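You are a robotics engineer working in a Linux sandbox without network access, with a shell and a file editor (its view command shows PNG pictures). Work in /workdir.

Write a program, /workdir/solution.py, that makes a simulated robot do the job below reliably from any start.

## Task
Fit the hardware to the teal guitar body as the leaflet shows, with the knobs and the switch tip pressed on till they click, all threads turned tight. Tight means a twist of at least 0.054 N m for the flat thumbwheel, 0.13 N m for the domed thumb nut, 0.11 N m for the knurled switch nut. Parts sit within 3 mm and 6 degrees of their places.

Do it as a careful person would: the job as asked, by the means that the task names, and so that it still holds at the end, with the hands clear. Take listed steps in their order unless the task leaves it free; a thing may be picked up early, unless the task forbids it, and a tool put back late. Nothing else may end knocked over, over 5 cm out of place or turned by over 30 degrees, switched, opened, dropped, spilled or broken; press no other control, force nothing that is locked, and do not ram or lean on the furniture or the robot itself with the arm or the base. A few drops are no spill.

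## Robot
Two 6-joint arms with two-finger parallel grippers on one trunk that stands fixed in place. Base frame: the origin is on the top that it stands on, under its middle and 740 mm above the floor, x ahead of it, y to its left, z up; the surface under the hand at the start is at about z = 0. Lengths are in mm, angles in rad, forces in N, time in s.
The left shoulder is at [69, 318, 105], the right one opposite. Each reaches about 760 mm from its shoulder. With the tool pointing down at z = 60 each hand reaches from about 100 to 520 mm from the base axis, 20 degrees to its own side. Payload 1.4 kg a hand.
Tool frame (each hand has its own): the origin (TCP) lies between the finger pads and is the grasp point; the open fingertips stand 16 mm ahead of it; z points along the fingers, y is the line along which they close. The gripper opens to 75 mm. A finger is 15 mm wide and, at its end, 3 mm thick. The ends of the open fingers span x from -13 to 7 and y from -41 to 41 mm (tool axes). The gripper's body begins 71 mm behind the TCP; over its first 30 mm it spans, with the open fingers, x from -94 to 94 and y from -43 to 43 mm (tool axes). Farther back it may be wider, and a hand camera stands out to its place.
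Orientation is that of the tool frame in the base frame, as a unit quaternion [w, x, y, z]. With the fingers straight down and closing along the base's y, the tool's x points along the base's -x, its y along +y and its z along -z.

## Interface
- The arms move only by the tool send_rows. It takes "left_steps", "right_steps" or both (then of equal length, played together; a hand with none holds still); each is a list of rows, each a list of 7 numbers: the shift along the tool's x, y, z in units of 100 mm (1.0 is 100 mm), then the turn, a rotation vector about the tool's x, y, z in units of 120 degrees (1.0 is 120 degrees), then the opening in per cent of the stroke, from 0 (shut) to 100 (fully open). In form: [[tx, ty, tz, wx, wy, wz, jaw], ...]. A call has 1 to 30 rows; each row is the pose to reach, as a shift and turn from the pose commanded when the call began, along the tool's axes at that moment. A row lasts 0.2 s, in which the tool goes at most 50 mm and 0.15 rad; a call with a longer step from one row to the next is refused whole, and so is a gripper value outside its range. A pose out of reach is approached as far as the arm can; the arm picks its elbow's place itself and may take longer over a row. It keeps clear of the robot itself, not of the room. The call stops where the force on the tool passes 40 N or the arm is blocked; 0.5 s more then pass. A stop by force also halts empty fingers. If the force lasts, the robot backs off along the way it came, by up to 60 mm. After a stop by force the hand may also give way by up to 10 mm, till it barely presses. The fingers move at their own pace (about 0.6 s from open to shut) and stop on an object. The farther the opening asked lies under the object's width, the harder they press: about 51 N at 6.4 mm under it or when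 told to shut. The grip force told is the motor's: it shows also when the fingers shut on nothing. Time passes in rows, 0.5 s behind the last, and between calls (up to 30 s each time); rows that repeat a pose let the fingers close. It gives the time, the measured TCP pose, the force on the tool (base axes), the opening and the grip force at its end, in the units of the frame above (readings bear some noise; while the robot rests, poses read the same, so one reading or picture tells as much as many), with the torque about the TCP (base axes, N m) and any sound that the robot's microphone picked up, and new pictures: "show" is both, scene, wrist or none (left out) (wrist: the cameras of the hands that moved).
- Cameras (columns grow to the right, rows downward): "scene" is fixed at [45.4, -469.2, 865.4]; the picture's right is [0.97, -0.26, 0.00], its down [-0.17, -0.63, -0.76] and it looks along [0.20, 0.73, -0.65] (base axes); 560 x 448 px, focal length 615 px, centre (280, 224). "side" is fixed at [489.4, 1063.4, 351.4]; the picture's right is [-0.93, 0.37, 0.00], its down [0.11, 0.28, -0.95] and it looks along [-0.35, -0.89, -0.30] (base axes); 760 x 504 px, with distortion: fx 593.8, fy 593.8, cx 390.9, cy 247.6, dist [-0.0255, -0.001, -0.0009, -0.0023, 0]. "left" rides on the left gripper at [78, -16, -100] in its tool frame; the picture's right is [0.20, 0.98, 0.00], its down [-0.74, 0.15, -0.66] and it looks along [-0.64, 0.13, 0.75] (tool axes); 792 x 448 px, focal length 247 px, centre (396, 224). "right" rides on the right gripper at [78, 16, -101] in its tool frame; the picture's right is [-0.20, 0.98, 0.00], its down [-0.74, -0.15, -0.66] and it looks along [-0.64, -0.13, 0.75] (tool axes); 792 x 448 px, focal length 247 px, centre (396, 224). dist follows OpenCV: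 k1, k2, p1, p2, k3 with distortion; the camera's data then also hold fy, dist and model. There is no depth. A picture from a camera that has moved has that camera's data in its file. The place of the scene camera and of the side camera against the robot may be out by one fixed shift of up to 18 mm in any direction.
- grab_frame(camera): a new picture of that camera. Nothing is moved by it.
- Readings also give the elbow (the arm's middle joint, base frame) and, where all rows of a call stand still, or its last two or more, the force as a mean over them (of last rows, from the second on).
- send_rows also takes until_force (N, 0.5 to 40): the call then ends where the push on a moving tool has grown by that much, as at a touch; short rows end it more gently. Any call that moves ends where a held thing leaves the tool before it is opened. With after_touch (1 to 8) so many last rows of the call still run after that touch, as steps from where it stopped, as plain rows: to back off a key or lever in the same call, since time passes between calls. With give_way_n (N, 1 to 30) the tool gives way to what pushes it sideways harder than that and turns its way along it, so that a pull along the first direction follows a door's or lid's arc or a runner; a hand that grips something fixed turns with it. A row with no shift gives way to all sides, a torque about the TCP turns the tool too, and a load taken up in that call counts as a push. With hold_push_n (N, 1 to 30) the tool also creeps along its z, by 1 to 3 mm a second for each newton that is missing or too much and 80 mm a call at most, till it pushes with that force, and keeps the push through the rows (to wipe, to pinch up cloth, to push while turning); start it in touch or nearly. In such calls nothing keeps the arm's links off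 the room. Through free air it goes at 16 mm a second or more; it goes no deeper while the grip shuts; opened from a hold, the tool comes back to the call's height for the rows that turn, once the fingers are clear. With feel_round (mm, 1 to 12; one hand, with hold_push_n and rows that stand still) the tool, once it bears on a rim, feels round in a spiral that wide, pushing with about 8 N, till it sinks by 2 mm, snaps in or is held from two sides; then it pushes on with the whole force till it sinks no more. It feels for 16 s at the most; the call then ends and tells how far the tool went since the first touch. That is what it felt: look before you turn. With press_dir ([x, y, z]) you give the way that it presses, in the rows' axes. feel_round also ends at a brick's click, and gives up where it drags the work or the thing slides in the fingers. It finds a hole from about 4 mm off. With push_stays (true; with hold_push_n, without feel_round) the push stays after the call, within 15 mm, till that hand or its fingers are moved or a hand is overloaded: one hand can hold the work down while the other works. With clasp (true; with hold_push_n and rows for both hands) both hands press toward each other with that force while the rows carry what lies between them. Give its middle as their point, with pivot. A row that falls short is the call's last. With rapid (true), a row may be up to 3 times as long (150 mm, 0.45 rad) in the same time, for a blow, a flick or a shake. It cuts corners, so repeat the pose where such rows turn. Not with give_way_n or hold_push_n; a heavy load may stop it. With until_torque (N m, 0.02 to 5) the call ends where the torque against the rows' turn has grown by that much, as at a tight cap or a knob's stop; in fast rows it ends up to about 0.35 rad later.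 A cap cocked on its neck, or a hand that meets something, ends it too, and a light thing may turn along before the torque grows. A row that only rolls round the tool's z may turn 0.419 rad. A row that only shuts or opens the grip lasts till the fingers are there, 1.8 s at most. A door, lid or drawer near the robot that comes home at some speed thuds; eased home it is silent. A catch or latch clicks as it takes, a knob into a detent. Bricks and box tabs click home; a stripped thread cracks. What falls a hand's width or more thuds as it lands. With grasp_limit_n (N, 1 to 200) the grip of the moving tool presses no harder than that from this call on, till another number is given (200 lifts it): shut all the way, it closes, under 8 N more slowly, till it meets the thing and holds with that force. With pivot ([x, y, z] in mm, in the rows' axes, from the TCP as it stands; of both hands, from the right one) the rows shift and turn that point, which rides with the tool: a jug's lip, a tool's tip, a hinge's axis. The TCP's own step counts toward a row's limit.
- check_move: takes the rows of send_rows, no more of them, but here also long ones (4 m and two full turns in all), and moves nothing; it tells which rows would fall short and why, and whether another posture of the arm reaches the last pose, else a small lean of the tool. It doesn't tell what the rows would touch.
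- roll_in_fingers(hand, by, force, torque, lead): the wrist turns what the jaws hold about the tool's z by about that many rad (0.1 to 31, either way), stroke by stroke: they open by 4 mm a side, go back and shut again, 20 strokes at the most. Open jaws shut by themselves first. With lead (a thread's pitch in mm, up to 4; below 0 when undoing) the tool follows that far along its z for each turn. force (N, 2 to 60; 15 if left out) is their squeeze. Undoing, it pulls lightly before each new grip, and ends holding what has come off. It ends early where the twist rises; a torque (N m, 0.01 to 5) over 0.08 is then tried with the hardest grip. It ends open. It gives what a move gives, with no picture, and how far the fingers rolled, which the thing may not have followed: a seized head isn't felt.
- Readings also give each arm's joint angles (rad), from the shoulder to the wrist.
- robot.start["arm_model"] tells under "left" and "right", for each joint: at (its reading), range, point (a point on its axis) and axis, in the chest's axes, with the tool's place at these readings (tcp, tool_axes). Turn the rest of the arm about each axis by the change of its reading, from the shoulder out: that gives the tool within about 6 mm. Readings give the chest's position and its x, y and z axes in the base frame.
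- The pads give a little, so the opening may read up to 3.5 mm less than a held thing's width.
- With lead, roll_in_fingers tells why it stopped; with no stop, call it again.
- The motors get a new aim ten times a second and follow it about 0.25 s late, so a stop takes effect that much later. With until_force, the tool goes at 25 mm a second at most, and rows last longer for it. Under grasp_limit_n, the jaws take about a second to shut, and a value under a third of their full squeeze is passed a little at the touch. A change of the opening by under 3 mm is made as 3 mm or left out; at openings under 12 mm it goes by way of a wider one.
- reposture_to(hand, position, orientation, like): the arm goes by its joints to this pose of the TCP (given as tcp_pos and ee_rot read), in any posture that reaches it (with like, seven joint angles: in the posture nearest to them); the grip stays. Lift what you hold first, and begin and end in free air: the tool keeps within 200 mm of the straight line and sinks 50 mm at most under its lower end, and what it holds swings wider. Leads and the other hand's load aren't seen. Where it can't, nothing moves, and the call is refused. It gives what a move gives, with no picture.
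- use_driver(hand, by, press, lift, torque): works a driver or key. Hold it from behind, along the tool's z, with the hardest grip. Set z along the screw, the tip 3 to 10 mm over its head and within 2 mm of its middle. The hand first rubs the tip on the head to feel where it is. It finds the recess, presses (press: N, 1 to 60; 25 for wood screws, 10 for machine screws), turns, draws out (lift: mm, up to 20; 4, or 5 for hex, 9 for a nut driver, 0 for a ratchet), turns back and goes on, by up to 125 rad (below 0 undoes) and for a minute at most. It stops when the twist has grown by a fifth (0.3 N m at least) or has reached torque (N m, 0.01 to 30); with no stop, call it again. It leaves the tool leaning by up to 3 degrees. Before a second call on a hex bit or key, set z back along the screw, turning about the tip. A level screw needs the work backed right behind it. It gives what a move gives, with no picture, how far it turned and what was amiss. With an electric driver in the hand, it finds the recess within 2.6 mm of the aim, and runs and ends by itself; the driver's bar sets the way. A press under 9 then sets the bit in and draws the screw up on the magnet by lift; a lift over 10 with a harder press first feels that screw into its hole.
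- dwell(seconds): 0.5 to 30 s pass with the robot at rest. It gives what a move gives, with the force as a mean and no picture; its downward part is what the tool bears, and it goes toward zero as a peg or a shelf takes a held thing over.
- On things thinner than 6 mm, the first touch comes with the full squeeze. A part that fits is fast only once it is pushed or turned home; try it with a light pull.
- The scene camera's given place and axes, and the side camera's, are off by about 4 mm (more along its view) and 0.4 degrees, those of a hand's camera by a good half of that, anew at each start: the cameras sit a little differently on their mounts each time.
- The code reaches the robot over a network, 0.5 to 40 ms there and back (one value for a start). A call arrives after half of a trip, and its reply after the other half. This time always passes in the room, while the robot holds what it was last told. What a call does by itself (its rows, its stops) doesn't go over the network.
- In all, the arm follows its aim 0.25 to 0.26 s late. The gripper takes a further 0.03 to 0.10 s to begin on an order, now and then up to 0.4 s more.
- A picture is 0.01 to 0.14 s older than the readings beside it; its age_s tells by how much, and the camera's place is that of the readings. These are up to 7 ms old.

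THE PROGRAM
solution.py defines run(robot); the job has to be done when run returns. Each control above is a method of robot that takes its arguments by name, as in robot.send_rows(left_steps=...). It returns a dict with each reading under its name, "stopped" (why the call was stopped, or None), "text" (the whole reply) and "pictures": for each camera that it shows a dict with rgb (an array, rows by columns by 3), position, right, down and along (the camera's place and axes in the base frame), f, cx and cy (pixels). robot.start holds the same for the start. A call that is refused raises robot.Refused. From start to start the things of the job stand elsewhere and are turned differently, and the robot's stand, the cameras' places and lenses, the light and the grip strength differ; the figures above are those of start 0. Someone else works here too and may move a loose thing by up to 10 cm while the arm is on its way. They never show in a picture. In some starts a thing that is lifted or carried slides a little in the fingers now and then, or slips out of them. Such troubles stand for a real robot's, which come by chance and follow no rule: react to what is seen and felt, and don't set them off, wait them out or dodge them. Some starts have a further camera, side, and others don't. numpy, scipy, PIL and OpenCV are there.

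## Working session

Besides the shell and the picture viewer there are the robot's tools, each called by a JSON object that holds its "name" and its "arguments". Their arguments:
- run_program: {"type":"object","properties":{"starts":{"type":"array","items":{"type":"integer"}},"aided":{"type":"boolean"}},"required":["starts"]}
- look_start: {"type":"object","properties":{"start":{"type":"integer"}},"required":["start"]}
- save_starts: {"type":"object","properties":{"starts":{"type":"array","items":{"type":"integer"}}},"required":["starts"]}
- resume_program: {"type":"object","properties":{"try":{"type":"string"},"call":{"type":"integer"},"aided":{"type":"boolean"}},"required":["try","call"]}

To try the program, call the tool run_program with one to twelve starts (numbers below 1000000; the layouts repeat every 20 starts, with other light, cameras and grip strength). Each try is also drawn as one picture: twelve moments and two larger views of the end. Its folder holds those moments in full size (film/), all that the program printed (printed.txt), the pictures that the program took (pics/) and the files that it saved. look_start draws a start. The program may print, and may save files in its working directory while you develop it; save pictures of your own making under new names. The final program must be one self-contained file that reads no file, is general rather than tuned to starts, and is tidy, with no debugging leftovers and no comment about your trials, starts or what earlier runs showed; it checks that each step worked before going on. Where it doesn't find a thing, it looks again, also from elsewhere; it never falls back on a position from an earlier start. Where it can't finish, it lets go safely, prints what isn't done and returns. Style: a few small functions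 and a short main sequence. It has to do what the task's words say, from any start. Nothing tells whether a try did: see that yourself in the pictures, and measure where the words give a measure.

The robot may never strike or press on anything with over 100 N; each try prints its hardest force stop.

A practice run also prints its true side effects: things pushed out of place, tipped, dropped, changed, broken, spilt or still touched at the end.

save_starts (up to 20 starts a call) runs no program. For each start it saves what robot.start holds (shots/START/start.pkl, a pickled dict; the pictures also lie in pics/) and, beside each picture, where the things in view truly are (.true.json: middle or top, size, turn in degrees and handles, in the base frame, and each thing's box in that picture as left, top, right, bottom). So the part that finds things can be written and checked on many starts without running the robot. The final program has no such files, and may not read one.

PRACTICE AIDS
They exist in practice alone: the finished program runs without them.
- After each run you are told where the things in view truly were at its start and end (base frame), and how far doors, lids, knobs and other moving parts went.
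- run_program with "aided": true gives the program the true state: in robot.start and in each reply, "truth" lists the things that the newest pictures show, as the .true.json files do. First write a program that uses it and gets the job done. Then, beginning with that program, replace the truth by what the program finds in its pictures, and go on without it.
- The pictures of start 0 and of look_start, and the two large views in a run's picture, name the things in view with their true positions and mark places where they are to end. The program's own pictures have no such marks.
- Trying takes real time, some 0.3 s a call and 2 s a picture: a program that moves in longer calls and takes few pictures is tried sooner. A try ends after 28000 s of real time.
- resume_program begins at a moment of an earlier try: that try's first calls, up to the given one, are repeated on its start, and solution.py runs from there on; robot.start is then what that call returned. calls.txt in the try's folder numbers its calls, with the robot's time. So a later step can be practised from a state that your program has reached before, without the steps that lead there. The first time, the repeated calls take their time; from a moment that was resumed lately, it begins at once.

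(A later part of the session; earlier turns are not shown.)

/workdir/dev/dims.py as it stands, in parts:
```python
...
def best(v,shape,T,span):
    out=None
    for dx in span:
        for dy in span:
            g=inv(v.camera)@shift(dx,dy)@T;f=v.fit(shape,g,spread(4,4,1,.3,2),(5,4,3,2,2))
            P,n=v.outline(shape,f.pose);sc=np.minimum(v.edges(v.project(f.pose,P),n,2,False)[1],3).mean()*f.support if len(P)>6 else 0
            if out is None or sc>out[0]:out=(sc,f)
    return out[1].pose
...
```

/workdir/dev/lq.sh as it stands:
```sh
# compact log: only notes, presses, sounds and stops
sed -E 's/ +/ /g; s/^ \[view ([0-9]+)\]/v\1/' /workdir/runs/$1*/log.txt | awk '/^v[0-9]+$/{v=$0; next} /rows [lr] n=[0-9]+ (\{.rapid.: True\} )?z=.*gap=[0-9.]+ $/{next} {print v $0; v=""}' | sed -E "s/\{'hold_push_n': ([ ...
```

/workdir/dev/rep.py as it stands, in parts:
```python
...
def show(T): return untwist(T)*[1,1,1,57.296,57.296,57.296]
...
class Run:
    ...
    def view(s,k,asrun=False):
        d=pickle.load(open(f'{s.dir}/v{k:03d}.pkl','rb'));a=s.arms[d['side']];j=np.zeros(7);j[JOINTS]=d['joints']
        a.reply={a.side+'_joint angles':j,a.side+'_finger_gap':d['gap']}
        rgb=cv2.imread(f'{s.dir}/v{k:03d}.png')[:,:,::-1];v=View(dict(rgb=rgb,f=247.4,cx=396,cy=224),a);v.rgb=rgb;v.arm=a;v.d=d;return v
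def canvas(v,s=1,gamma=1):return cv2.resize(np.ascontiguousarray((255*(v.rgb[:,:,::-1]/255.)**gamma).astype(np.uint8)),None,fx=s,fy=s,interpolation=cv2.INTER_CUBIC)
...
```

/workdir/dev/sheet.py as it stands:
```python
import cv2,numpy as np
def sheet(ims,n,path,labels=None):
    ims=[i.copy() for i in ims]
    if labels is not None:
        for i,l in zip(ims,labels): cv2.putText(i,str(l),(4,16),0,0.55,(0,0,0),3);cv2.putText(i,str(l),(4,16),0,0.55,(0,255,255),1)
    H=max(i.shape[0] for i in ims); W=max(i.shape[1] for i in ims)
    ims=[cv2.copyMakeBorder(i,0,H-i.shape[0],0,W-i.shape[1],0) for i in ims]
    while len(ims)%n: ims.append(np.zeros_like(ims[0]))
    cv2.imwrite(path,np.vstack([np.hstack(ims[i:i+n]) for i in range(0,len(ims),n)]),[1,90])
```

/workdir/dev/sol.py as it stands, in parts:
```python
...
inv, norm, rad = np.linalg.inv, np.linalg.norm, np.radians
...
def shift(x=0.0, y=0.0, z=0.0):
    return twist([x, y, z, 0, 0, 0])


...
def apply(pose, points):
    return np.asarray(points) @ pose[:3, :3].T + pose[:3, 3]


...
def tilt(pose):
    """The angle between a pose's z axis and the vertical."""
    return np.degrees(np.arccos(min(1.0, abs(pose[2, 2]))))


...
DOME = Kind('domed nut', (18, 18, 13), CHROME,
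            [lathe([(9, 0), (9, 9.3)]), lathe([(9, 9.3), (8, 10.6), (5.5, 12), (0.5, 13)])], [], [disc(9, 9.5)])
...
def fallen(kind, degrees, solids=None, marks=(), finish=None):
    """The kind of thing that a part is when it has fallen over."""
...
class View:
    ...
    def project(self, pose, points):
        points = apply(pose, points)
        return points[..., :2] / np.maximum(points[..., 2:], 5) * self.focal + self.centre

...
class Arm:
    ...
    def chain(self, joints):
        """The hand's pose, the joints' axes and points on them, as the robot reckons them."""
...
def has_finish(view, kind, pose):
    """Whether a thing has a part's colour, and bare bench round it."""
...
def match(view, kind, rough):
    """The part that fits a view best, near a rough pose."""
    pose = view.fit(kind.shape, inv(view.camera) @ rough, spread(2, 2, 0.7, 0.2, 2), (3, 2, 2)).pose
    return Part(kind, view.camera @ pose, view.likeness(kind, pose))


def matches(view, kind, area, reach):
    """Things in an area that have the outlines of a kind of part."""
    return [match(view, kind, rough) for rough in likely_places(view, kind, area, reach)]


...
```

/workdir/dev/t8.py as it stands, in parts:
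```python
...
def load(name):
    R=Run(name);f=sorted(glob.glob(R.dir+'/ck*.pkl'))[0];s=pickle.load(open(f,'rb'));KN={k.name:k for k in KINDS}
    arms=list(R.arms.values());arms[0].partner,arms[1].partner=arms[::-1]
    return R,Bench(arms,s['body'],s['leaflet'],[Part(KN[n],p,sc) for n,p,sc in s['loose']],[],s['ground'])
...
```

```bash
cd /workdir/dev; bash sm.sh 055_start433 | sed -n '13,14p' | cut -c1-1500; sed -n 556,800p /tmp/055_start433.txt | grep -v "leant\|hardest\|cpu\|landed\|part \[" | cut -c1-170 | head -90
```

```text
568:830 11 switch tip r0 . v209 dropped [(90, 157.0, 26.0, 2.0, 0.93), (90, 158.0, 26.0, 2.0, 0.93), (90, 159.0, 26.0, 2.0, 0.9 [580 the switch tip is no longer where it was] r0 . . . [608 the left hand stopped in row 2 (left hand): the arm was bloc] r0 . [650 the left hand stopped in row 2 (left hand): the arm was bloc] r0 v242 dropped [] [665 the switch tip is no longer where it was] r0 v248 dropped [] [680 the switch tip is no longer where it was] r0 . [741 the left hand stopped in row 2 (left hand): the arm was bloc] r0 v276 dropped [] [757 the switch tip is no longer where it was] r0 . . v304 dropped [(0, 326.0, 447.0, 2.0, 0.87), (0, 327.0, 447.0, 2.0, 0.85), (0, 325.0, 447.0, 2.0, 0.8 . . AT(-0.2 -0.2 23.2) snap sits 0.66@17.0 
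924:2715 12 domed nut l0 . AT(1.6 -0.5 23.3) AT(-0.0 -0.1 21.1) pull(20.06>20.07) tight@2053 sits 0.79@15.6 
 held [26.44 -0.53 -0.31] [ 26.05 -0.48 -0.3 0.68 0. 179.53] like 0.78 sup 0.70
v199 body [355.66 49.59 43.6 0.03 0.1 -2.48] edges 420 sup 0.80
 held [26.44 -0.53 -0.31] [ 26.03 -0.42 -0.3 0.68 0. 179.64] like 0.79 sup 0.67
 off [-0.07 1.13 -0.76 0.15 0.2 0.14]
 #825 t=948.9 rows l n=4 push4 z=74.7 Fz=1.3 gap=13.0 
v200 body [355.43 50.09 43.22 0.21 0.14 -2.51] edges 394 sup 0.77
 AT [0. 0.] [ 0.81 0.19 14.61]
 #827 t=950.2 rows l n=3 push5 z=69.0 Fz=3.1 gap=13.0 
 at [0.34 0.03 8.86]
v201 body [354.36 50.28 43.53 0.19 0.22 -2.59] edges 417 sup 0.80
 sits [[ 0.86 0.85 0.74 0.68 0.66 0.59 0.62 0.62]
 [ 7.92 9.08 12.54 14.86 15.75 19.35 21.23 23.7 ]]
CHECKPOINT 830 11 switch tip 
 arm right 0
v202 spot [108.06 191.34 2.65 0.01 -0.01 -35.93] score 0.96 moved [-0.06 -2.29] 0
 #2254 t=1062.6 rows l n=5 push3 z=34.1 Fz=5.1 gap=23.0 
 #2265 t=1074.2 rows l n=6 push5 z=28.0 Fz=5.8 gap=8.4 
 set down [ 169.31 -2.56 10.91 0.59 -1.05 -179.97]
v209 dropped [(90, 157.0, 26.0, 2.0, 0.93), (90, 158.0, 26.0, 2.0, 0.93), (90, 159.0, 26.0, 2.0, 0.92), (90, 159.0, 26.0, 2.0, 0.92), (90, 158.0, 26.0, 2.0, 0.9), (90, 15
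TROUBLE the switch tip is no longer where it was
 arm right 0
v210 spot [157.66 25.72 2.12 -0. 0. 15.84] score 0.94 moved [0.68 0.22] -0.2296367480315098
 #2301 t=1120.7 rows r n=5 push3 z=19.7 Fz=4.0 gap=25.1 
 #2310 t=1128.5 rows r n=6 push5 z=19.1 Fz=4.3 gap=8.6 
 set down [171.43 -20.5 1.13 0.28 -0.45 -0.21]
v212 spot [170.59 -20.44 1.93 -0. 0. -0.42] score 0.93 moved [-0.84 0.06] -0.20287535166569626
 #2328 t=1145.5 rows r n=5 push3 z=19.2 Fz=4.1 gap=24.6 
 #2337 t=1154.0 rows r n=6 push5 z=21.6 Fz=3.8 gap=8.6 
 set down [109.54 79.81 2.62 0.11 0.15 0.08]
v214 spot [115.56 78.89 3.32 0. -0. -0.65] score 0.94 moved [ 6.02 -0.92] -0.7245746503553221
 #2354 t=1173.2 rows l n=3 z=35.6 Fz=0.4 gap=25.4 left hand out of reach, approached as far as the arm can: row 2 (row 2: the arm would meet the robot's body; short by 5.
 #2356 t=1174.6 rows l n=1 z=35.6 Fz=0.4 gap=25.4 left hand out of reach, approached as far as the arm can: row 1 (row 1: the arm would meet the robot's body; short by 14
TROUBLE the left hand stopped in row 2 (left hand): the arm was blocked (forearm on the robot's body); 
 arm right 0
v235 spot [112.47 89.55 3.04 -0. 0.01 -2.07] score 0.94 moved [ 0.71 -0.96] -0.7626299429124828
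 #2413 t=1241.2 rows l n=2 z=73.6 Fz=-0.5 gap=24.8 left hand out of reach, approached as far as the arm can: row 2 (row 2: joint 4 at its end (1 is at the shoulder); shor
TROUBLE the left hand stopped in row 2 (left hand): the arm was blocked (forearm on the robot's body); 
 arm right 0
v242 dropped []
TROUBLE the switch tip is no longer where it was
 arm right 0
v248 dropped []
TROUBLE the switch tip is no longer where it was
 arm right 0
v268 spot [114.91 88.61 3.16 0. 0.01 -5.65] score 0.91 moved [ 2.01 -5.6 ] -0.8564171516704704
TROUBLE the left hand stopped in row 2 (left hand): the arm was blocked; 
 arm right 0
v276 dropped []
TROUBLE the switch tip is no longer where it was
 arm right 0
```

```bash
cd /workdir/dev; cat > mast.py <<'E'
from rep import *
def links(arm,j):
    off,sag,seat,foot=arm.errors.reshape(4,6)
    pose,axes,piv=arm.chain(j+off)
    return np.vstack([piv,apply(pose,[0,0,100])])
def dist(P):
    pts=np.vstack([np.linspace(a,b,12) for a,b in zip(P[2:],P[3:])]);d=norm(pts[:,:2],axis=1);return d.min(),pts[d.argmin()]
R=Run('055_start433')
for k in (214,215,216,235,236,268,269):
    v=R.view(k);P=links(v.arm,v.joints);print(k,v.arm.side,dist(P),'read',dist(np.vstack([v.arm.chain(v.joints)[2],apply(v.arm.chain(v.joints)[0],[0,0,100])]))[0],show(v.arm.hand));print(P)
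out=[]
for d in sorted(glob.glob('../runs/05[0345]_*')):
    R=Run(d.split('/')[-1]);best=[]
    for f in sorted(glob.glob(d+'/v*.pkl')):
        s=pickle.load(open(f,'rb'));a=R.arms[s['side']];best.append((dist(links(a,s['joints']))[0].round(),f[-7:-4],s['side'][0],tilt(s['hand']).round(),s['hand'][:3,3].round()))
    best.sort(key=lambda t:t[0]);print(d[8:],*[' '.join(map(str,b)) for b in best[:2]],sep=' | ')
E
python3 mast.py 2>&1 | cut -c1-170
```

```text
214 left (np.float64(44.276252933602194), array([ 25.6 ,  36.12, 217.84])) read 58.08533987132011 [ 99.73  60.94  49.11  -4.31 -35.29   4.12]
[[ 59.9  299.9   64.  ]
 [ 57.32 280.05 104.9 ]
 [ 61.38 311.4  367.06]
 [ 30.22  72.12 293.49]
 [ 25.6   36.12 217.84]
 [ 51.11  73.76 190.81]
 [ 42.04  68.07 128.03]]
215 left (np.float64(58.97642705073172), array([ 40.99,  42.4 , 178.28])) read 73.55979489851464 [116.11  84.96  11.89   1.71 -36.46  -1.45]
[[ 59.9  299.9   64.  ]
 [ 58.43 279.94 104.9 ]
 [ 59.9  300.2  368.18]
 [ 43.33  75.09 255.52]
 [ 40.99  42.4  178.28]
 [ 64.81  82.55 153.41]
 [ 56.82  85.39  90.29]]
216 left (np.float64(323.30700180008824), array([122.24, 299.31, 365.55])) read 325.46627367270924 [368.04 340.61 120.92   0.18  -0.08 -82.35]
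[[ 59.9  299.9   64.  ]
 [ 79.91 299.71 104.9 ]
 [122.24 299.31 365.55]
 [374.38 296.97 373.12]
 [413.15 296.67 298.71]
 [373.4  297.09 263.83]
 [367.01 340.78 217.93]]
235 left (np.float64(58.93165850602975), array([ 25.08,  53.33, 224.02])) read 70.78626361229897 [100.14  75.77  55.12  -4.95 -35.52   2.59]
[[ 59.9  299.9   64.  ]
 [ 57.1  280.08 104.9 ]
 [ 64.39 331.77 363.75]
 [ 30.25  90.32 299.15]
 [ 25.08  53.33 224.02]
 [ 51.12  90.27 196.54]
 [ 42.21  84.69 133.73]]
236 left (np.float64(60.104986531885025), array([ 37.75,  46.77, 185.46])) read 73.96569514244602 [112.06  76.3   15.95  -2.44 -36.06  -1.04]
[[ 59.9  299.9   64.  ]
 [ 58.15 279.96 104.9 ]
 [ 60.99 312.5  366.94]
 [ 41.02  84.81 260.18]
 [ 37.75  46.77 185.46]
 [ 61.91  84.73 157.65]
 [ 53.44  83.32  94.54]]
268 left (np.float64(68.89247771796624), array([ 20.14,  65.88, 202.53])) read 79.0593295753362 [ 97.94  96.44  35.16  -1.75 -36.24  -4.4 ]
[[ 59.9  299.9   64.  ]
 [ 56.54 280.17 104.9 ]
 [ 65.71 334.18 363.22]
 [ 25.83  99.72 279.1 ]
 [ 20.14  65.88 202.53]
 [ 47.52 103.1  176.79]
 [ 39.36 103.94 113.63]]
269 left (np.float64(69.93196439177613), array([ 41.52,  56.27, 179.23])) read 83.23790154495899 [114.71  87.09   8.42  -1.7  -35.89  -5.46]
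[[ 59.9  299.9   64.  ]
 [ 58.39 279.94 104.9 ]
 [ 61.49 321.11 365.72]
 [ 44.47  96.04 253.06]
 [ 41.52  56.27 179.23]
 [ 65.06  93.87 150.43]
 [ 56.5   95.28  87.33]]
050_start212 | 112.0 096 r 0.0 [101. 175.  40.] | 112.0 097 r 0.0 [100. 173.   8.]
050_start213 | 118.0 115 r 0.0 [150.   3.  40.] | 118.0 116 r 0.0 [152.   5.   3.]
050_start214 | 83.0 184 r 0.0 [ 78. -29.  41.] | 84.0 185 r 0.0 [ 81. -24.   5.]
050_start215 | 112.0 072 l 0.0 [149.  39.   4.] | 113.0 071 l 1.0 [150.  37.  40.]
050_start216 | 104.0 154 r 0.0 [161. 138.  40.] | 104.0 155 r 0.0 [159. 139.   4.]
050_start217 | 72.0 034 r 0.0 [108. -76.   3.] | 72.0 035 r 0.0 [107. -77.  44.]
050_start218 | 117.0 046 r 0.0 [ 130. -101.   39.] | 117.0 169 r 1.0 [115. -10.  34.]
050_start219 | 158.0 057 l 0.0 [170.  38.  39.] | 159.0 058 l 0.0 [172.  39.   4.]
050_start222 | 80.0 053 r 12.0 [96. 25. 42.] | 80.0 054 r 11.0 [95. 23.  9.]
050_start227 | 111.0 104 r 0.0 [129. -71.   4.] | 112.0 103 r 0.0 [128. -79.  41.]
050_start228 | 142.0 050 l 0.0 [148.  39.   1.] | 142.0 153 r 0.0 [149.  -0.  38.]
050_start231 | 142.0 141 r 12.0 [150.   6.   5.] | 143.0 139 r 12.0 [147.  -7.  37.]
053_start302 | 86.0 041 l 0.0 [ 59. -62.  36.] | 90.0 042 l 0.0 [ 58. -69.   3.]
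053_start307 | 80.0 242 l 36.0 [135.  28.  35.] | 86.0 279 l 36.0 [138.  29.  31.]
053_start309 | 105.0 035 r 0.0 [128. -39.  38.] | 105.0 036 r 0.0 [128. -34.   6.]
053_start311 | 113.0 036 l 0.0 [150.  39.  38.] | 116.0 037 l 0.0 [154.  36.   3.]
053_start312 | 111.0 102 r 1.0 [100. 174.   9.] | 112.0 103 r 0.0 [100. 173.  37.]
053_start313 | 140.0 018 l 5.0 [182. -41. 100.] | 140.0 164 r 0.0 [147.   1.  40.]
053_start314 | 81.0 177 r 0.0 [ 79. -22.   5.] | 81.0 178 r 1.0 [ 78. -24.  38.]
053_start315 | 141.0 018 l 6.0 [180. -37. 103.] | 154.0 035 l 0.0 [150.  37.  40.]
053_start317 | 76.0 035 r 0.0 [111. -80.  41.] | 76.0 036 r 0.0 [110. -79.   3.]
053_start318 | 82.0 127 r 0.0 [128.  62.  41.] | 82.0 128 r 0.0 [127.  65.   6.]
053_start332 | 112.0 121 r 0.0 [129.  41.   6.] | 112.0 122 r 1.0 [128.  40.  33.]
053_start333 | 141.0 070 r 0.0 [149.  -0.  40.] | 142.0 018 l 5.0 [183. -40. 100.]
054_start402 | 108.0 049 r 0.0 [163. 136.  37.] | 109.0 051 r 4.0 [166. 142.  47.]
054_start405 | 118.0 140 r 0.0 [150.  -2.  41.] | 119.0 075 r 0.0 [152.  -1.  37.]
054_start407 | 123.0 053 r 0.0 [124.  59.  44.] | 123.0 054 r 0.0 [123.  63.   9.]
054_start409 | 78.0 124 r 0.0 [108.  87.   9.] | 78.0 125 r 1.0 [107.  84.  33.]
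054_start412 | 114.0 099 r 0.0 [104. 174.   7.] | 114.0 100 r 0.0 [103. 173.  37.]
054_start413 | 115.0 052 r 0.0 [148.   3.   3.] | 115.0 053 r 0.0 [146.   2.  45.]
054_start414 | 81.0 169 r 1.0 [ 78. -23.  34.] | 82.0 168 r 0.0 [ 79. -21.   4.]
054_start415 | 142.0 018 l 6.0 [183. -39. 101.] | 171.0 020 l 0.0 [160. 126. 121.]
054_start416 | 102.0 198 r 0.0 [160. 141.  37.] | 102.0 199 r 0.0 [159. 141.   4.]
054_start417 | 76.0 035 r 0.0 [109. -81.  38.] | 77.0 036 r 0.0 [110. -76.   4.]
054_start418 | 116.0 046 r 0.0 [131. -96.   5.] | 116.0 181 r 1.0 [119. -11.  43.]
054_start419 | 141.0 018 l 5.0 [183. -40.  99.] | 168.0 020 l 0.0 [159. 126. 121.]
055_start420 | 140.0 018 l 5.0 [182. -40. 102.] | 141.0 044 l 0.0 [149.  36.  37.]
055_start421 | 108.0 165 r 1.0 [180. 184.   7.] | 109.0 164 r 0.0 [182. 179.  40.]
055_start423 | 139.0 129 r 11.0 [144.  -2.  33.] | 140.0 062 r 0.0 [148.   5.   3.]
055_start424 | 110.0 109 r 0.0 [128.  41.   5.] | 111.0 110 r 0.0 [127.  41.  33.]
055_start425 | 117.0 127 r 0.0 [150.   0.  40.] | 118.0 128 r 0.0 [151.   3.   4.]
055_start426 | 87.0 203 l 36.0 [133.  22.  33.] | 92.0 037 r 0.0 [128. -52.   4.]
055_start428 | 141.0 131 r 11.0 [144.  -7.  32.] | 142.0 130 r 12.0 [147.   2.   4.]
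055_start430 | 140.0 062 l 0.0 [146.  40.  47.] | 140.0 072 r 1.0 [147.   4.  32.]
055_start431 | 143.0 018 l 6.0 [182. -37. 102.] | 143.0 127 r 12.0 [148.  -7.  37.]
055_start432 | 79.0 142 r 0.0 [110.  83.   7.] | 80.0 143 r 1.0 [111.  81.  32.]
055_start433 | 44.0 214 l 36.0 [100.  61.  49.] | 59.0 215 l 36.0 [116.  85.  12.]
055_start437 | 74.0 036 r 0.0 [109. -76.   4.] | 74.0 037 r 0.0 [108. -75.  44.]
```

```bash
cd /workdir/runs/055_start433; ls film; python3 -c "
import cv2,numpy as np,glob
f=sorted(glob.glob('film/*'))
a=[cv2.imread(f'v{k}.png') for k in (214,215)]
b=[cv2.resize(cv2.imread(x),(792,634))[:448] for x in f[8:10]]
cv2.imwrite('/workdir/view/a.jpg',np.vstack([np.hstack(a),np.hstack(b)]))
"
```

```text
00_0s.png
01_61s.png
02_114s.png
03_203s.png
04_318s.png
05_488s.png
06_709s.png
07_876s.png
08_1077s.png
09_1401s.png
10_1727s.png
11_2051s.png
```

View /workdir/view/a.jpg

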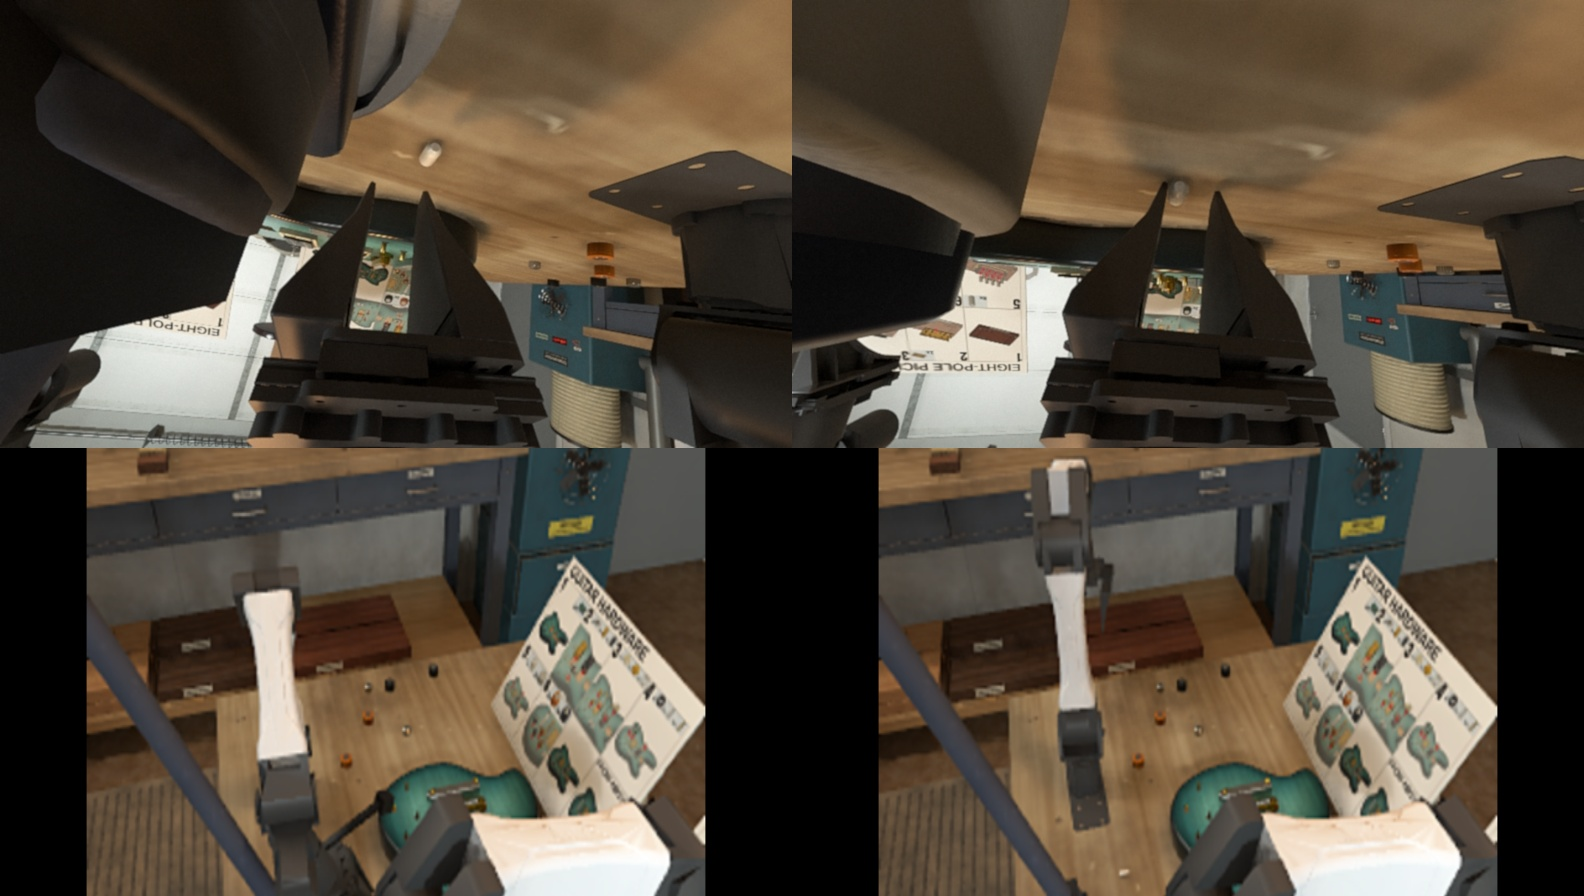

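```bash
cd /workdir/dev; grep -n -A28 "CHECKPOINT 830" ../runs/055_start433/log.txt | cut -c1-200; echo; grep -A22 "11 switch tip $" ../runs/054_start413/log.txt | head -40 | cut -c1-200; echo; sed -n 545,760p /tmp/055_start426.txt | grep -v "cpu\|landed\|part \[\| body \| off \|turned\|twist" | cut -c1-330
```

```text
1275:CHECKPOINT 830 11 switch tip 
1276-    arm right 0
1277-  cpu 0.8
1278-  #831 t=953.6 rows r n=1  z=126.0 Fz=-0.5 gap=24.3 
1279-  #832 t=954.7 rows l n=1  z=126.3 Fz=-1.6 gap=23.0 
1280-  #833 t=957.2 rows l n=9  z=128.7 Fz=1.3 gap=23.0 
1281-  #836 t=958.1 rows l n=1  z=128.6 Fz=0.0 gap=23.0 
1282-  cpu 2.6
1283-  #837 t=961.3 rows r n=1  z=126.1 Fz=-0.1 gap=24.3 
1284-  cpu 3.9
1285-  #2248 t=1056.3 rows l n=11  z=127.0 Fz=1.7 gap=23.0 
1286-  #2249 t=1058.2 rows l n=7  z=64.5 Fz=0.2 gap=23.0 
1287-  [view 202]
1288-    spot [108.06 191.34   2.65   0.01  -0.01 -35.93] score 0.96 moved [-0.06 -2.29] 0
1289-  #2251 t=1059.1 rows l n=1  z=56.2 Fz=0.0 gap=23.0 
1290-  #2252 t=1060.0 rows l n=2  z=48.7 Fz=-0.2 gap=23.0 
1291-  #2253 t=1061.1 rows l n=3  z=38.1 Fz=0.6 gap=23.0 
1292-  #2254 t=1062.6 rows l n=5 {'hold_push_n': 3} z=34.1 Fz=5.1 gap=23.0 
1293-  [view 203]
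1294-    part [107.59 190.43   3.65   0.    -0.   -35.89] like 0.91
1295-    landed True [-1.04  1.49]
1296-  #2256 t=1063.6 rows l n=1  z=34.9 Fz=3.3 gap=8.4 
1297-  #2257 t=1064.6 rows l n=2  z=60.0 Fz=-1.1 gap=8.4 
1298-  #2262 t=1066.6 rows l n=4  z=127.9 Fz=-3.2 gap=8.4 
1299-  #2263 t=1071.1 rows l n=20  z=121.3 Fz=0.8 gap=8.4 
1300-  #2264 t=1072.5 rows l n=4  z=33.8 Fz=1.8 gap=8.4 
1301-  #2265 t=1074.2 rows l n=6 {'hold_push_n': 5} z=28.0 Fz=5.8 gap=8.4 
1302-    set down [ 169.31   -2.56   10.91    0.59   -1.05 -179.97]
1303-  #2266 t=1075.1 rows l n=1  z=26.6 Fz=1.4 gap=19.4 

CHECKPOINT 709 11 switch tip 
    arm right 0
  #710 t=891.6 rows r n=1  z=125.0 Fz=-0.9 gap=24.3 
  #711 t=892.5 rows l n=1  z=126.3 Fz=-2.2 gap=22.9 
  #712 t=894.9 rows l n=9  z=125.3 Fz=-0.4 gap=22.9 
  #715 t=895.7 rows l n=1  z=125.1 Fz=-0.3 gap=22.9 
  cpu 2.4
  #716 t=898.8 rows r n=1  z=125.1 Fz=-0.8 gap=24.3 
  cpu 2.5
  #2273 t=990.4 rows l n=11  z=128.9 Fz=0.3 gap=22.9 
  #2274 t=992.3 rows l n=7  z=65.2 Fz=1.1 gap=22.9 
  [view 164]
    spot [107.8  194.08   1.24   0.    -0.01  -0.02] score 0.94 moved [ 0.9  -0.27] 0
  #2276 t=993.3 rows l n=2  z=53.8 Fz=0.5 gap=22.9 
  #2277 t=994.2 rows l n=2  z=45.6 Fz=1.4 gap=22.9 
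  #2278 t=995.1 rows l n=2  z=35.4 Fz=1.1 gap=22.9 
  #2279 t=996.6 rows l n=5 {'hold_push_n': 3} z=34.3 Fz=3.7 gap=22.9 
  [view 165]
    part [106.95 192.58   4.36   0.    -0.   -36.48] like 0.81
    landed True [0.73 1.95]
  #2281 t=997.7 rows l n=1  z=35.1 Fz=3.0 gap=8.8 
  #2282 t=998.7 rows l n=2  z=60.8 Fz=-0.9 gap=8.8 
  #2287 t=1000.6 rows l n=4  z=127.7 Fz=-3.2 gap=8.8 

 #876 t=1091.2 rows r n=8 push2 z=73.0 Fz=6.7 gap=8.4 
 sits [[ 0.94 0.94 0.94 0.37 0.31 0.33]
 [16.57 16.92 17.28 22.14 23.99 28.76]]
CHECKPOINT 879 12 domed nut 
 arm right 0
v196 spot [164. 209.76 3.52 -0.02 -0.01 151.28] score 0.81 moved [4.21 2.52] 0
 #894 t=1111.3 rows l n=5 push3 z=17.3 Fz=3.5 gap=31.9 
 #902 t=1118.5 rows l n=4 z=31.9 Fz=1.4 gap=0.0 stopped in row 4 (left hand): the held thing left the tool
TROUBLE the left hand stopped in row 4 (left hand): the held thing left the tool; 
v202 dropped [(180, 148.0, 10.0, 3.0, 0.89), (180, 147.0, 10.0, 3.0, 0.89), (180, 147.0, 10.0, 3.0, 0.89), (180, 148.0, 11.0, 3.0, 0.89), (180, 147.0, 10.0, 3.0, 0.89), (
 arm right 0
v203 spot [147.95 8.08 2.8 0.02 0.03 0.01] score 0.85 moved [ 0.42 -2.13] 0
 #925 t=1145.8 rows l n=5 push3 z=8.2 Fz=3.9 gap=31.6 
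 #934 t=1157.6 rows l n=6 push5 z=20.0 Fz=5.1 gap=16.8 
 set down [291.37 138.29 13.45 -54.81 54.42 77.66]
v209 dropped [(180, 290.0, 137.0, 3.0, 0.84), (180, 291.0, 137.0, 3.0, 0.84), (180, 291.0, 136.0, 3.0, 0.84), (180, 290.0, 138.0, 3.0, 0.84), (180, 290.0, 138.0, 3.0, 0.8
v210 spot [292.57 135.49 2.68 0.02 0.03 -0. ] score 0.85 moved [ 2.93 -1.03] 0
 #957 t=1189.2 rows l n=5 push3 z=6.5 Fz=2.6 gap=32.2 
 #966 t=1200.9 rows l n=6 push5 z=20.2 Fz=7.1 gap=16.8 
 set down [290.66 140.53 10.01 -54.49 54.49 77.8 ]
v216 dropped [(180, 285.0, 135.0, 3.0, 0.85), (180, 285.0, 135.0, 3.0, 0.85), (180, 284.0, 135.0, 3.0, 0.84), (180, 284.0, 136.0, 3.0, 0.83), (180, 284.0, 137.0, 3.0, 0.8
v217 spot [288.09 134.14 2.8 0.02 0.03 -0. ] score 0.88 moved [ 2.97 -1.12] 0
 #989 t=1231.9 rows l n=5 push3 z=6.4 Fz=2.4 gap=31.9 
 #995 t=1237.1 rows l n=5 push3 z=6.3 Fz=5.4 gap=31.9 
 #1004 t=1248.8 rows l n=6 push5 z=20.0 Fz=6.8 gap=16.8 
 set down [290.12 139.9 10.83 -54.87 54.34 77.84]
v224 dropped [(180, 290.0, 137.0, 3.0, 0.84), (180, 290.0, 138.0, 3.0, 0.83), (180, 290.0, 138.0, 3.0, 0.83), (180, 289.0, 138.0, 3.0, 0.83), (180, 289.0, 137.0, 3.0, 0.8
v225 spot [291.72 136.5 2.94 0.02 0.03 0.01] score 0.88 moved [ 1.28 -0.76] 0
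 #1027 t=1279.3 rows l n=5 push3 z=6.2 Fz=4.3 gap=32.2 
 #1036 t=1290.8 rows l n=6 push5 z=19.8 Fz=5.7 gap=16.8 
 set down [292.48 139.35 11.13 -54.81 54.34 77.53]
v231 dropped [(180, 294.0, 133.0, 3.0, 0.79), (180, 293.0, 134.0, 3.0, 0.79), (180, 293.0, 134.0, 3.0, 0.79), (180, 294.0, 135.0, 3.0, 0.76), (0, 294.0, 132.0, 3.0, 0.71)
TROUBLE the domed nut is not ready to be taken
 arm right 0
v232 spot [296.34 133.36 3.26 0.02 0.02 0.04] score 0.83 moved [ 2.57 -0.06] 0
 #1059 t=1321.3 rows l n=5 push3 z=6.2 Fz=4.2 gap=31.9 
 #1065 t=1326.4 rows l n=5 push3 z=6.0 Fz=3.9 gap=31.9 
 #1074 t=1338.0 rows l n=6 push5 z=19.8 Fz=3.6 gap=16.5 
 set down [290.41 137.65 11.12 -55.13 54.58 77.47]
v239 dropped []
v240 spot [402.99 251.42 3.57 0.01 -0.01 0.05] score 0.81 moved [-0.98 -2.47] 0
 #1099 t=1374.0 rows l n=5 push3 z=17.2 Fz=5.0 gap=31.6 
 #1108 t=1384.6 rows l n=6 push5 z=16.0 Fz=5.0 gap=16.5 
 set down [ 131.19 40.26 2.41 0.26 -0.45 -120.27]
v242 spot [132.17 48.21 5.6 0.01 -0. 0.03] score 0.83 moved [0.98 7.95] 0
 #1122 t=1403.7 rows r n=5 push3 z=21.4 Fz=4.1 gap=32.5 
v244 held [-0.01 0. -0.03] [ 0.03 -0.02 -0.03 0.4 0. 180. ] like 0.79 sup 0.95
CHECKPOINT 1126 12 domed nut held
 ease 0.2227839389984687 240
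 held [ 0.03 -0.02 -0.03] [ -0.09 -0.02 -0.03 0.4 0. 180. ] like 0.78 sup 0.71
 held [-0.09 -0.02 -0.03] [ -0.04 -0.02 -0.03 0.4 0. 180. ] like 0.82 sup 0.97
 held [-0.09 -0.02 -0.03] [ 0.05 -0.06 -0.03 0.4 0. 180. ] like 0.82 sup 0.92
 #1137 t=1417.6 rows r n=4 push4 z=80.6 Fz=3.6 gap=16.8 
 AT [0. 0.] [-0.08 0.18 19.95]
 #1139 t=1421.3 rows r n=15 push3 z=78.3 Fz=4.8 gap=16.8 
 pull [ 0.33 0.24 19.46] [ 0.28 0.18 19.55]
 sits [[ 0.78 0.78 0.7 0.24 0.36]
 [14.95 15.13 16.54 21.72 24.4 ]]
CHECKPOINT 1205 13 domed nut 
 arm right 12.0
v287 dropped []
TROUBLE the domed nut is no longer where it was
 arm right 12.0
v293 dropped []
TROUBLE the domed nut is no longer where it was
 arm right 12.0
v299 dropped []
TROUBLE the domed nut is no longer where it was
 arm right 12.0
v319 spot [277.75 141.14 5.46 0.01 -0.01 -24.98] score 0.57 moved [-0.52 0.01] 0
 #1354 t=1735.0 rows r n=5 push3 z=20.9 Fz=3.2 gap=31.6 
v325 dropped []
TROUBLE the fingers missed the domed nut
 arm right 12.0
v331 dropped []
TROUBLE the domed nut is no longer where it was
 arm right 12.0
v351 spot [274.25 137.7 3.34 0.02 -0. 158.75] score 0.57 moved [3.33 3.62] -0.38254699103367784
```

```bash
cd /workdir/dev; sed -n 760,800p /tmp/055_start426.txt | grep -v "cpu\|landed\| body \| off \|turned\|twist" | cut -c1-330; sed -n 1,50p ../src/20_shapes.py; cat > a.py <<'E'
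from rep import *
R=Run('055_start426');ims=[];ks=[235,236,237,238,239,319,320,321,322,323,324,325,351,352,231]
for k in ks:
    v=R.view(k);im=canvas(v,4,.75);p=[278,138,8] if k>300 else [285,137,8];u=v.project(inv(v.camera),p)*4
    ims.append(cv2.getRectSubPix(im,(300,300),(float(u[0]),float(u[1]))))
sheet(ims,5,'../view/a.jpg',[str(k) for k in ks])
E
python3 a.py
```

```text
v351 spot [274.25 137.7 3.34 0.02 -0. 158.75] score 0.57 moved [3.33 3.62] -0.38254699103367784
 #1441 t=1852.6 rows l n=5 push3 z=16.1 Fz=4.5 gap=32.2 
v352 part [275.7 136.78 2.29 0. -0. 157.6 ] like 0.72
 #1450 t=1863.1 rows l n=6 push5 z=13.2 Fz=5.6 gap=16.5 
 set down [331.04 219.69 2.86 -0.56 -0.32 60.08]
v353 spot [327.1 217.93 2.97 -0. -0. 60.67] score 0.72 moved [-3.94 -1.76] 0.5928734846296777
 #1463 t=1879.6 rows l n=5 push3 z=15.5 Fz=3.8 gap=32.5 
v354 part [328.62 216.88 3.35 0. 0. 61.23] like 0.63
 #1472 t=1889.7 rows l n=6 push5 z=30.1 Fz=3.0 gap=16.5 
 set down [330.78 218.97 14.21 -37.04 63.32 51.78]
v359 dropped [(0, 334.0, 229.0, 3.0, 0.81), (0, 335.0, 228.0, 3.0, 0.8), (0, 335.0, 228.0, 3.0, 0.8), (0, 335.0, 228.0, 3.0, 0.8), (0, 335.0, 229.0, 3.0, 0.8)]
v360 spot [336.37 227.54 3.51 0.01 -0. 0. ] score 0.81 moved [ 2.13 -1.02] 0
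 #1497 t=1928.4 rows l n=5 push3 z=17.0 Fz=5.3 gap=32.2 
v361 part [337.94 228.01 3.11 0. -0. -0.09] like 0.64
 #1506 t=1938.3 rows l n=6 push5 z=13.7 Fz=4.8 gap=16.8 
 set down [128.38 41.03 2.2 -0.14 -0.05 0.35]
v362 spot [130.78 48.95 5.9 0. 0. 0.26] score 0.81 moved [2.41 7.93] 0
 #1520 t=1955.0 rows r n=5 push3 z=20.8 Fz=3.6 gap=31.9 
v363 part [129.55 48.49 5.77 -0. 0. 0.35] like 0.64
v364 held [-1.39 0. -0.99] [-1.49 -0.08 -0.97 0.04 12.08 0.37] like 0.90 sup 1.00
CHECKPOINT 1524 13 domed nut held
 ease 0.2615425754673586 96
 held [-1.49 -0.08 -0.97] [-1.56 -0.11 -0.95 0.04 12.08 0.37] like 0.89 sup 0.87
 held [-1.56 -0.11 -0.95] [-1.53 -0.09 -0.96 0.04 12.08 0.37] like 0.54 sup 0.93
 held [-1.56 -0.11 -0.95] [-1.64 -0.09 -0.94 0.04 12.08 0.37] like 0.60 sup 0.93
 #1535 t=1969.8 rows r n=4 push4 z=79.9 Fz=2.9 gap=16.5 
 AT [0. 0.] [ 0.25 0.44 19.83]
 #1537 t=1973.6 rows r n=15 push3 z=78.6 Fz=3.0 gap=16.5 


# ------------------------------------------------------------------ shapes
# A shape is a list of convex point sets: solids, and flat marks such as holes.
# A part stands on its origin, with its long side along x.

def disc(radius, z, x=0.0, y=0.0):
    angle = rad(np.arange(0, 360, 12))
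    return np.c_[x + radius * np.cos(angle), y + radius * np.sin(angle), np.full(30, z)]


def plate(length, width, z, corner=0.0, x=0.0, y=0.0):
    angle = rad(np.arange(7.5, 360, 15))
    rim = np.c_[np.cos(angle), np.sin(angle)]
    rim = np.sign(rim) * [length / 2 - corner, width / 2 - corner] + corner * rim / rim.max()
    return np.c_[rim + [x, y], np.full(24, z)]


def lathe(profile, x=0.0, y=0.0):
    return np.vstack([disc(radius, z, x, y) for radius, z in profile])


def bar(length, width, foot, top, corner=0.0, bevel=0.0, x=0.0, y=0.0):
    return np.vstack([plate(length - 2 * cut, width - 2 * cut, z, max(corner - cut, 0), x, y)
                      for cut, z in ((0, foot), (0, top - bevel), (bevel, top))])


def peg(radius, foot, top, x, y):
    return lathe([(radius, foot), (radius, top - 1), (radius - 0.8, top)], x, y)


# A hand's frame lies between the fingertips, with z up the fingers and x away from the camera.
TCP = shift(z=15) @ turn(180, (0, 1, 0))
FINGER_CUTS = [(-6.1, 5.6, -0.1, 3.1, 1.0), (-5.9, 24.7, 0.4, 5.8, 22.9), (-6.2, 76.7, 4.3, 28.8, 79.0)]
GRIPPER = [(x, y, z) for x, z in ((-94, 86), (0, 86), (38, 86), (76, 86), (94, 86), (0, 125), (44, 125), (44, 170))
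           for y in span(45, 15)]


def fingers(gap):
    """The lower and upper halves of both fingers."""
    cuts = [np.array([[front, gap / 2 + inner, z], [front, gap / 2 + outer, z], [back, gap / 2 + inner, z]])
            for front, back, inner, outer, z in FINGER_CUTS]
    return [np.vstack(cuts[k:k + 2]) * [1, side, 1] for side in (1, -1) for k in (0, 1)]


def hand_points(gap):
    """Points along the edges of the fingers, and of the gripper's body behind them."""
    corners = np.reshape([(x, side * (gap / 2 + y), z) for side in (1, -1) for front, back, inner, outer, z in FINGER_CUTS
                          for x, y in ((front, inner), (front, outer), (back, inner))], (2, 3, 3, 3))
    edges = [corners[:, k] + share * (corners[:, k + 1] - corners[:, k]) for k in (0, 1) for share in np.arange(8) / 8]
```

View /workdir/view/a.jpg

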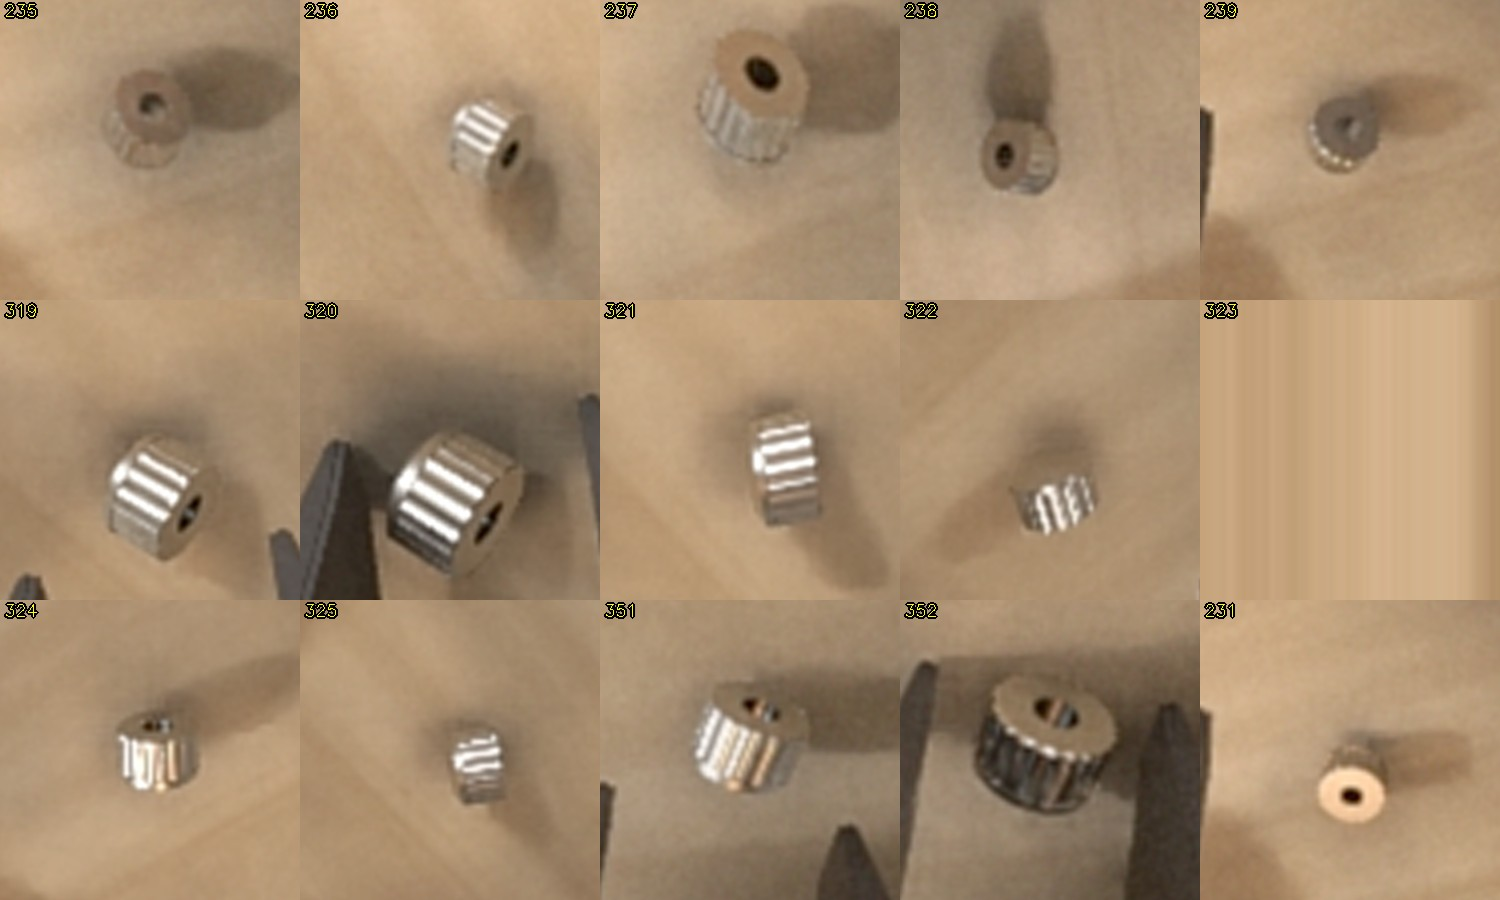

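```bash
cd /workdir/dev; cat > a.py <<'E'
from rep import *
R=Run('055_start426')
for ks,c in (([235,236,237,238,239],(285,137)),([321,322,324,325,351,352],(277,138))):
  V=[R.view(k) for k in ks]
  for ang in (90,100,110,120,128,140):
    K=fallen(DOME,ang,marks=[]);best=None
    for v in V[:3]:
        for p in matches(v,K,shift(*c,3),(25,25)):
            if norm(p.place-c)<14:
                sc=[match(w,K,p.pose) for w in V];m=np.mean([s.score for s in sc])
                if best is None or m>best[0]:best=(m,p,sc)
    if best:
        m,p,sc=best;print(ang,K.size,'%.2f'%m,show(p.pose),np.array([s.score for s in sc]),[int(has_finish(w,K,inv(w.camera)@s.pose)) for w,s in zip(V,sc)])
    else:print(ang,None)
E
python3 a.py
```

```text
90 (np.float64(13.0), np.float64(18.0), np.float64(18.0)) 0.48 [279.41 135.84   3.01   0.     0.   124.1 ] [0.54 0.4  0.26 0.54 0.64] [0, 1, 1, 0, 1]
100 (np.float64(15.0), np.float64(18.0), np.float64(20.0)) 0.49 [ 278.01  140.81    3.07   -0.01   -0.01 -128.11] [0.42 0.4  0.49 0.63 0.52] [0, 1, 0, 0, 1]
110 (np.float64(17.0), np.float64(18.0), np.float64(20.0)) 0.53 [ 276.04  138.2     3.     -0.     -0.   -143.98] [0.45 0.56 0.42 0.52 0.7 ] [0, 1, 0, 0, 1]
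120 (np.float64(18.0), np.float64(18.0), np.float64(21.0)) 0.56 [276.05 138.97   3.08   0.01   0.01 179.95] [0.67 0.48 0.51 0.46 0.69] [0, 1, 1, 0, 1]
128 (np.float64(19.0), np.float64(18.0), np.float64(20.0)) 0.59 [276.06 138.9    3.04  -0.     0.    39.99] [0.6  0.44 0.62 0.69 0.62] [0, 1, 0, 0, 1]
140 (np.float64(20.0), np.float64(18.0), np.float64(19.0)) 0.61 [277.55 140.22   2.91  -0.     0.01 155.59] [0.67 0.35 0.66 0.7  0.67] [0, 0, 0, 0, 1]
90 (np.float64(13.0), np.float64(18.0), np.float64(18.0)) 0.31 [270.44 142.89   2.91   0.    -0.   -20.35] [0.33 0.51 0.15 0.47 0.23 0.15] [1, 1, 0, 1, 0, 0]
100 (np.float64(15.0), np.float64(18.0), np.float64(20.0)) 0.41 [273.25 137.82   2.93  -0.     0.   159.55] [ 0.49 -0.06  0.15  0.55  0.6   0.71] [1, 1, 1, 1, 1, 1]
110 (np.float64(17.0), np.float64(18.0), np.float64(20.0)) 0.42 [274.51 136.68   2.99   0.     0.    63.59] [0.45 0.26 0.54 0.5  0.3  0.49] [1, 0, 1, 1, 1, 0]
120 (np.float64(18.0), np.float64(18.0), np.float64(21.0)) 0.37 [270.84 138.26   3.03   0.     0.   179.87] [0.42 0.27 0.12 0.51 0.44 0.47] [1, 1, 1, 1, 1, 0]
128 (np.float64(19.0), np.float64(18.0), np.float64(20.0)) 0.36 [271.1  142.26   3.01   0.    -0.   163.96] [0.53 0.43 0.32 0.58 0.2  0.1 ] [1, 1, 1, 1, 0, 0]
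140 (np.float64(20.0), np.float64(18.0), np.float64(19.0)) 0.37 [272.34 142.31   2.9    0.    -0.   -12.  ] [0.55 0.51 0.21 0.57 0.19 0.16] [1, 1, 1, 1, 1, 0]
```

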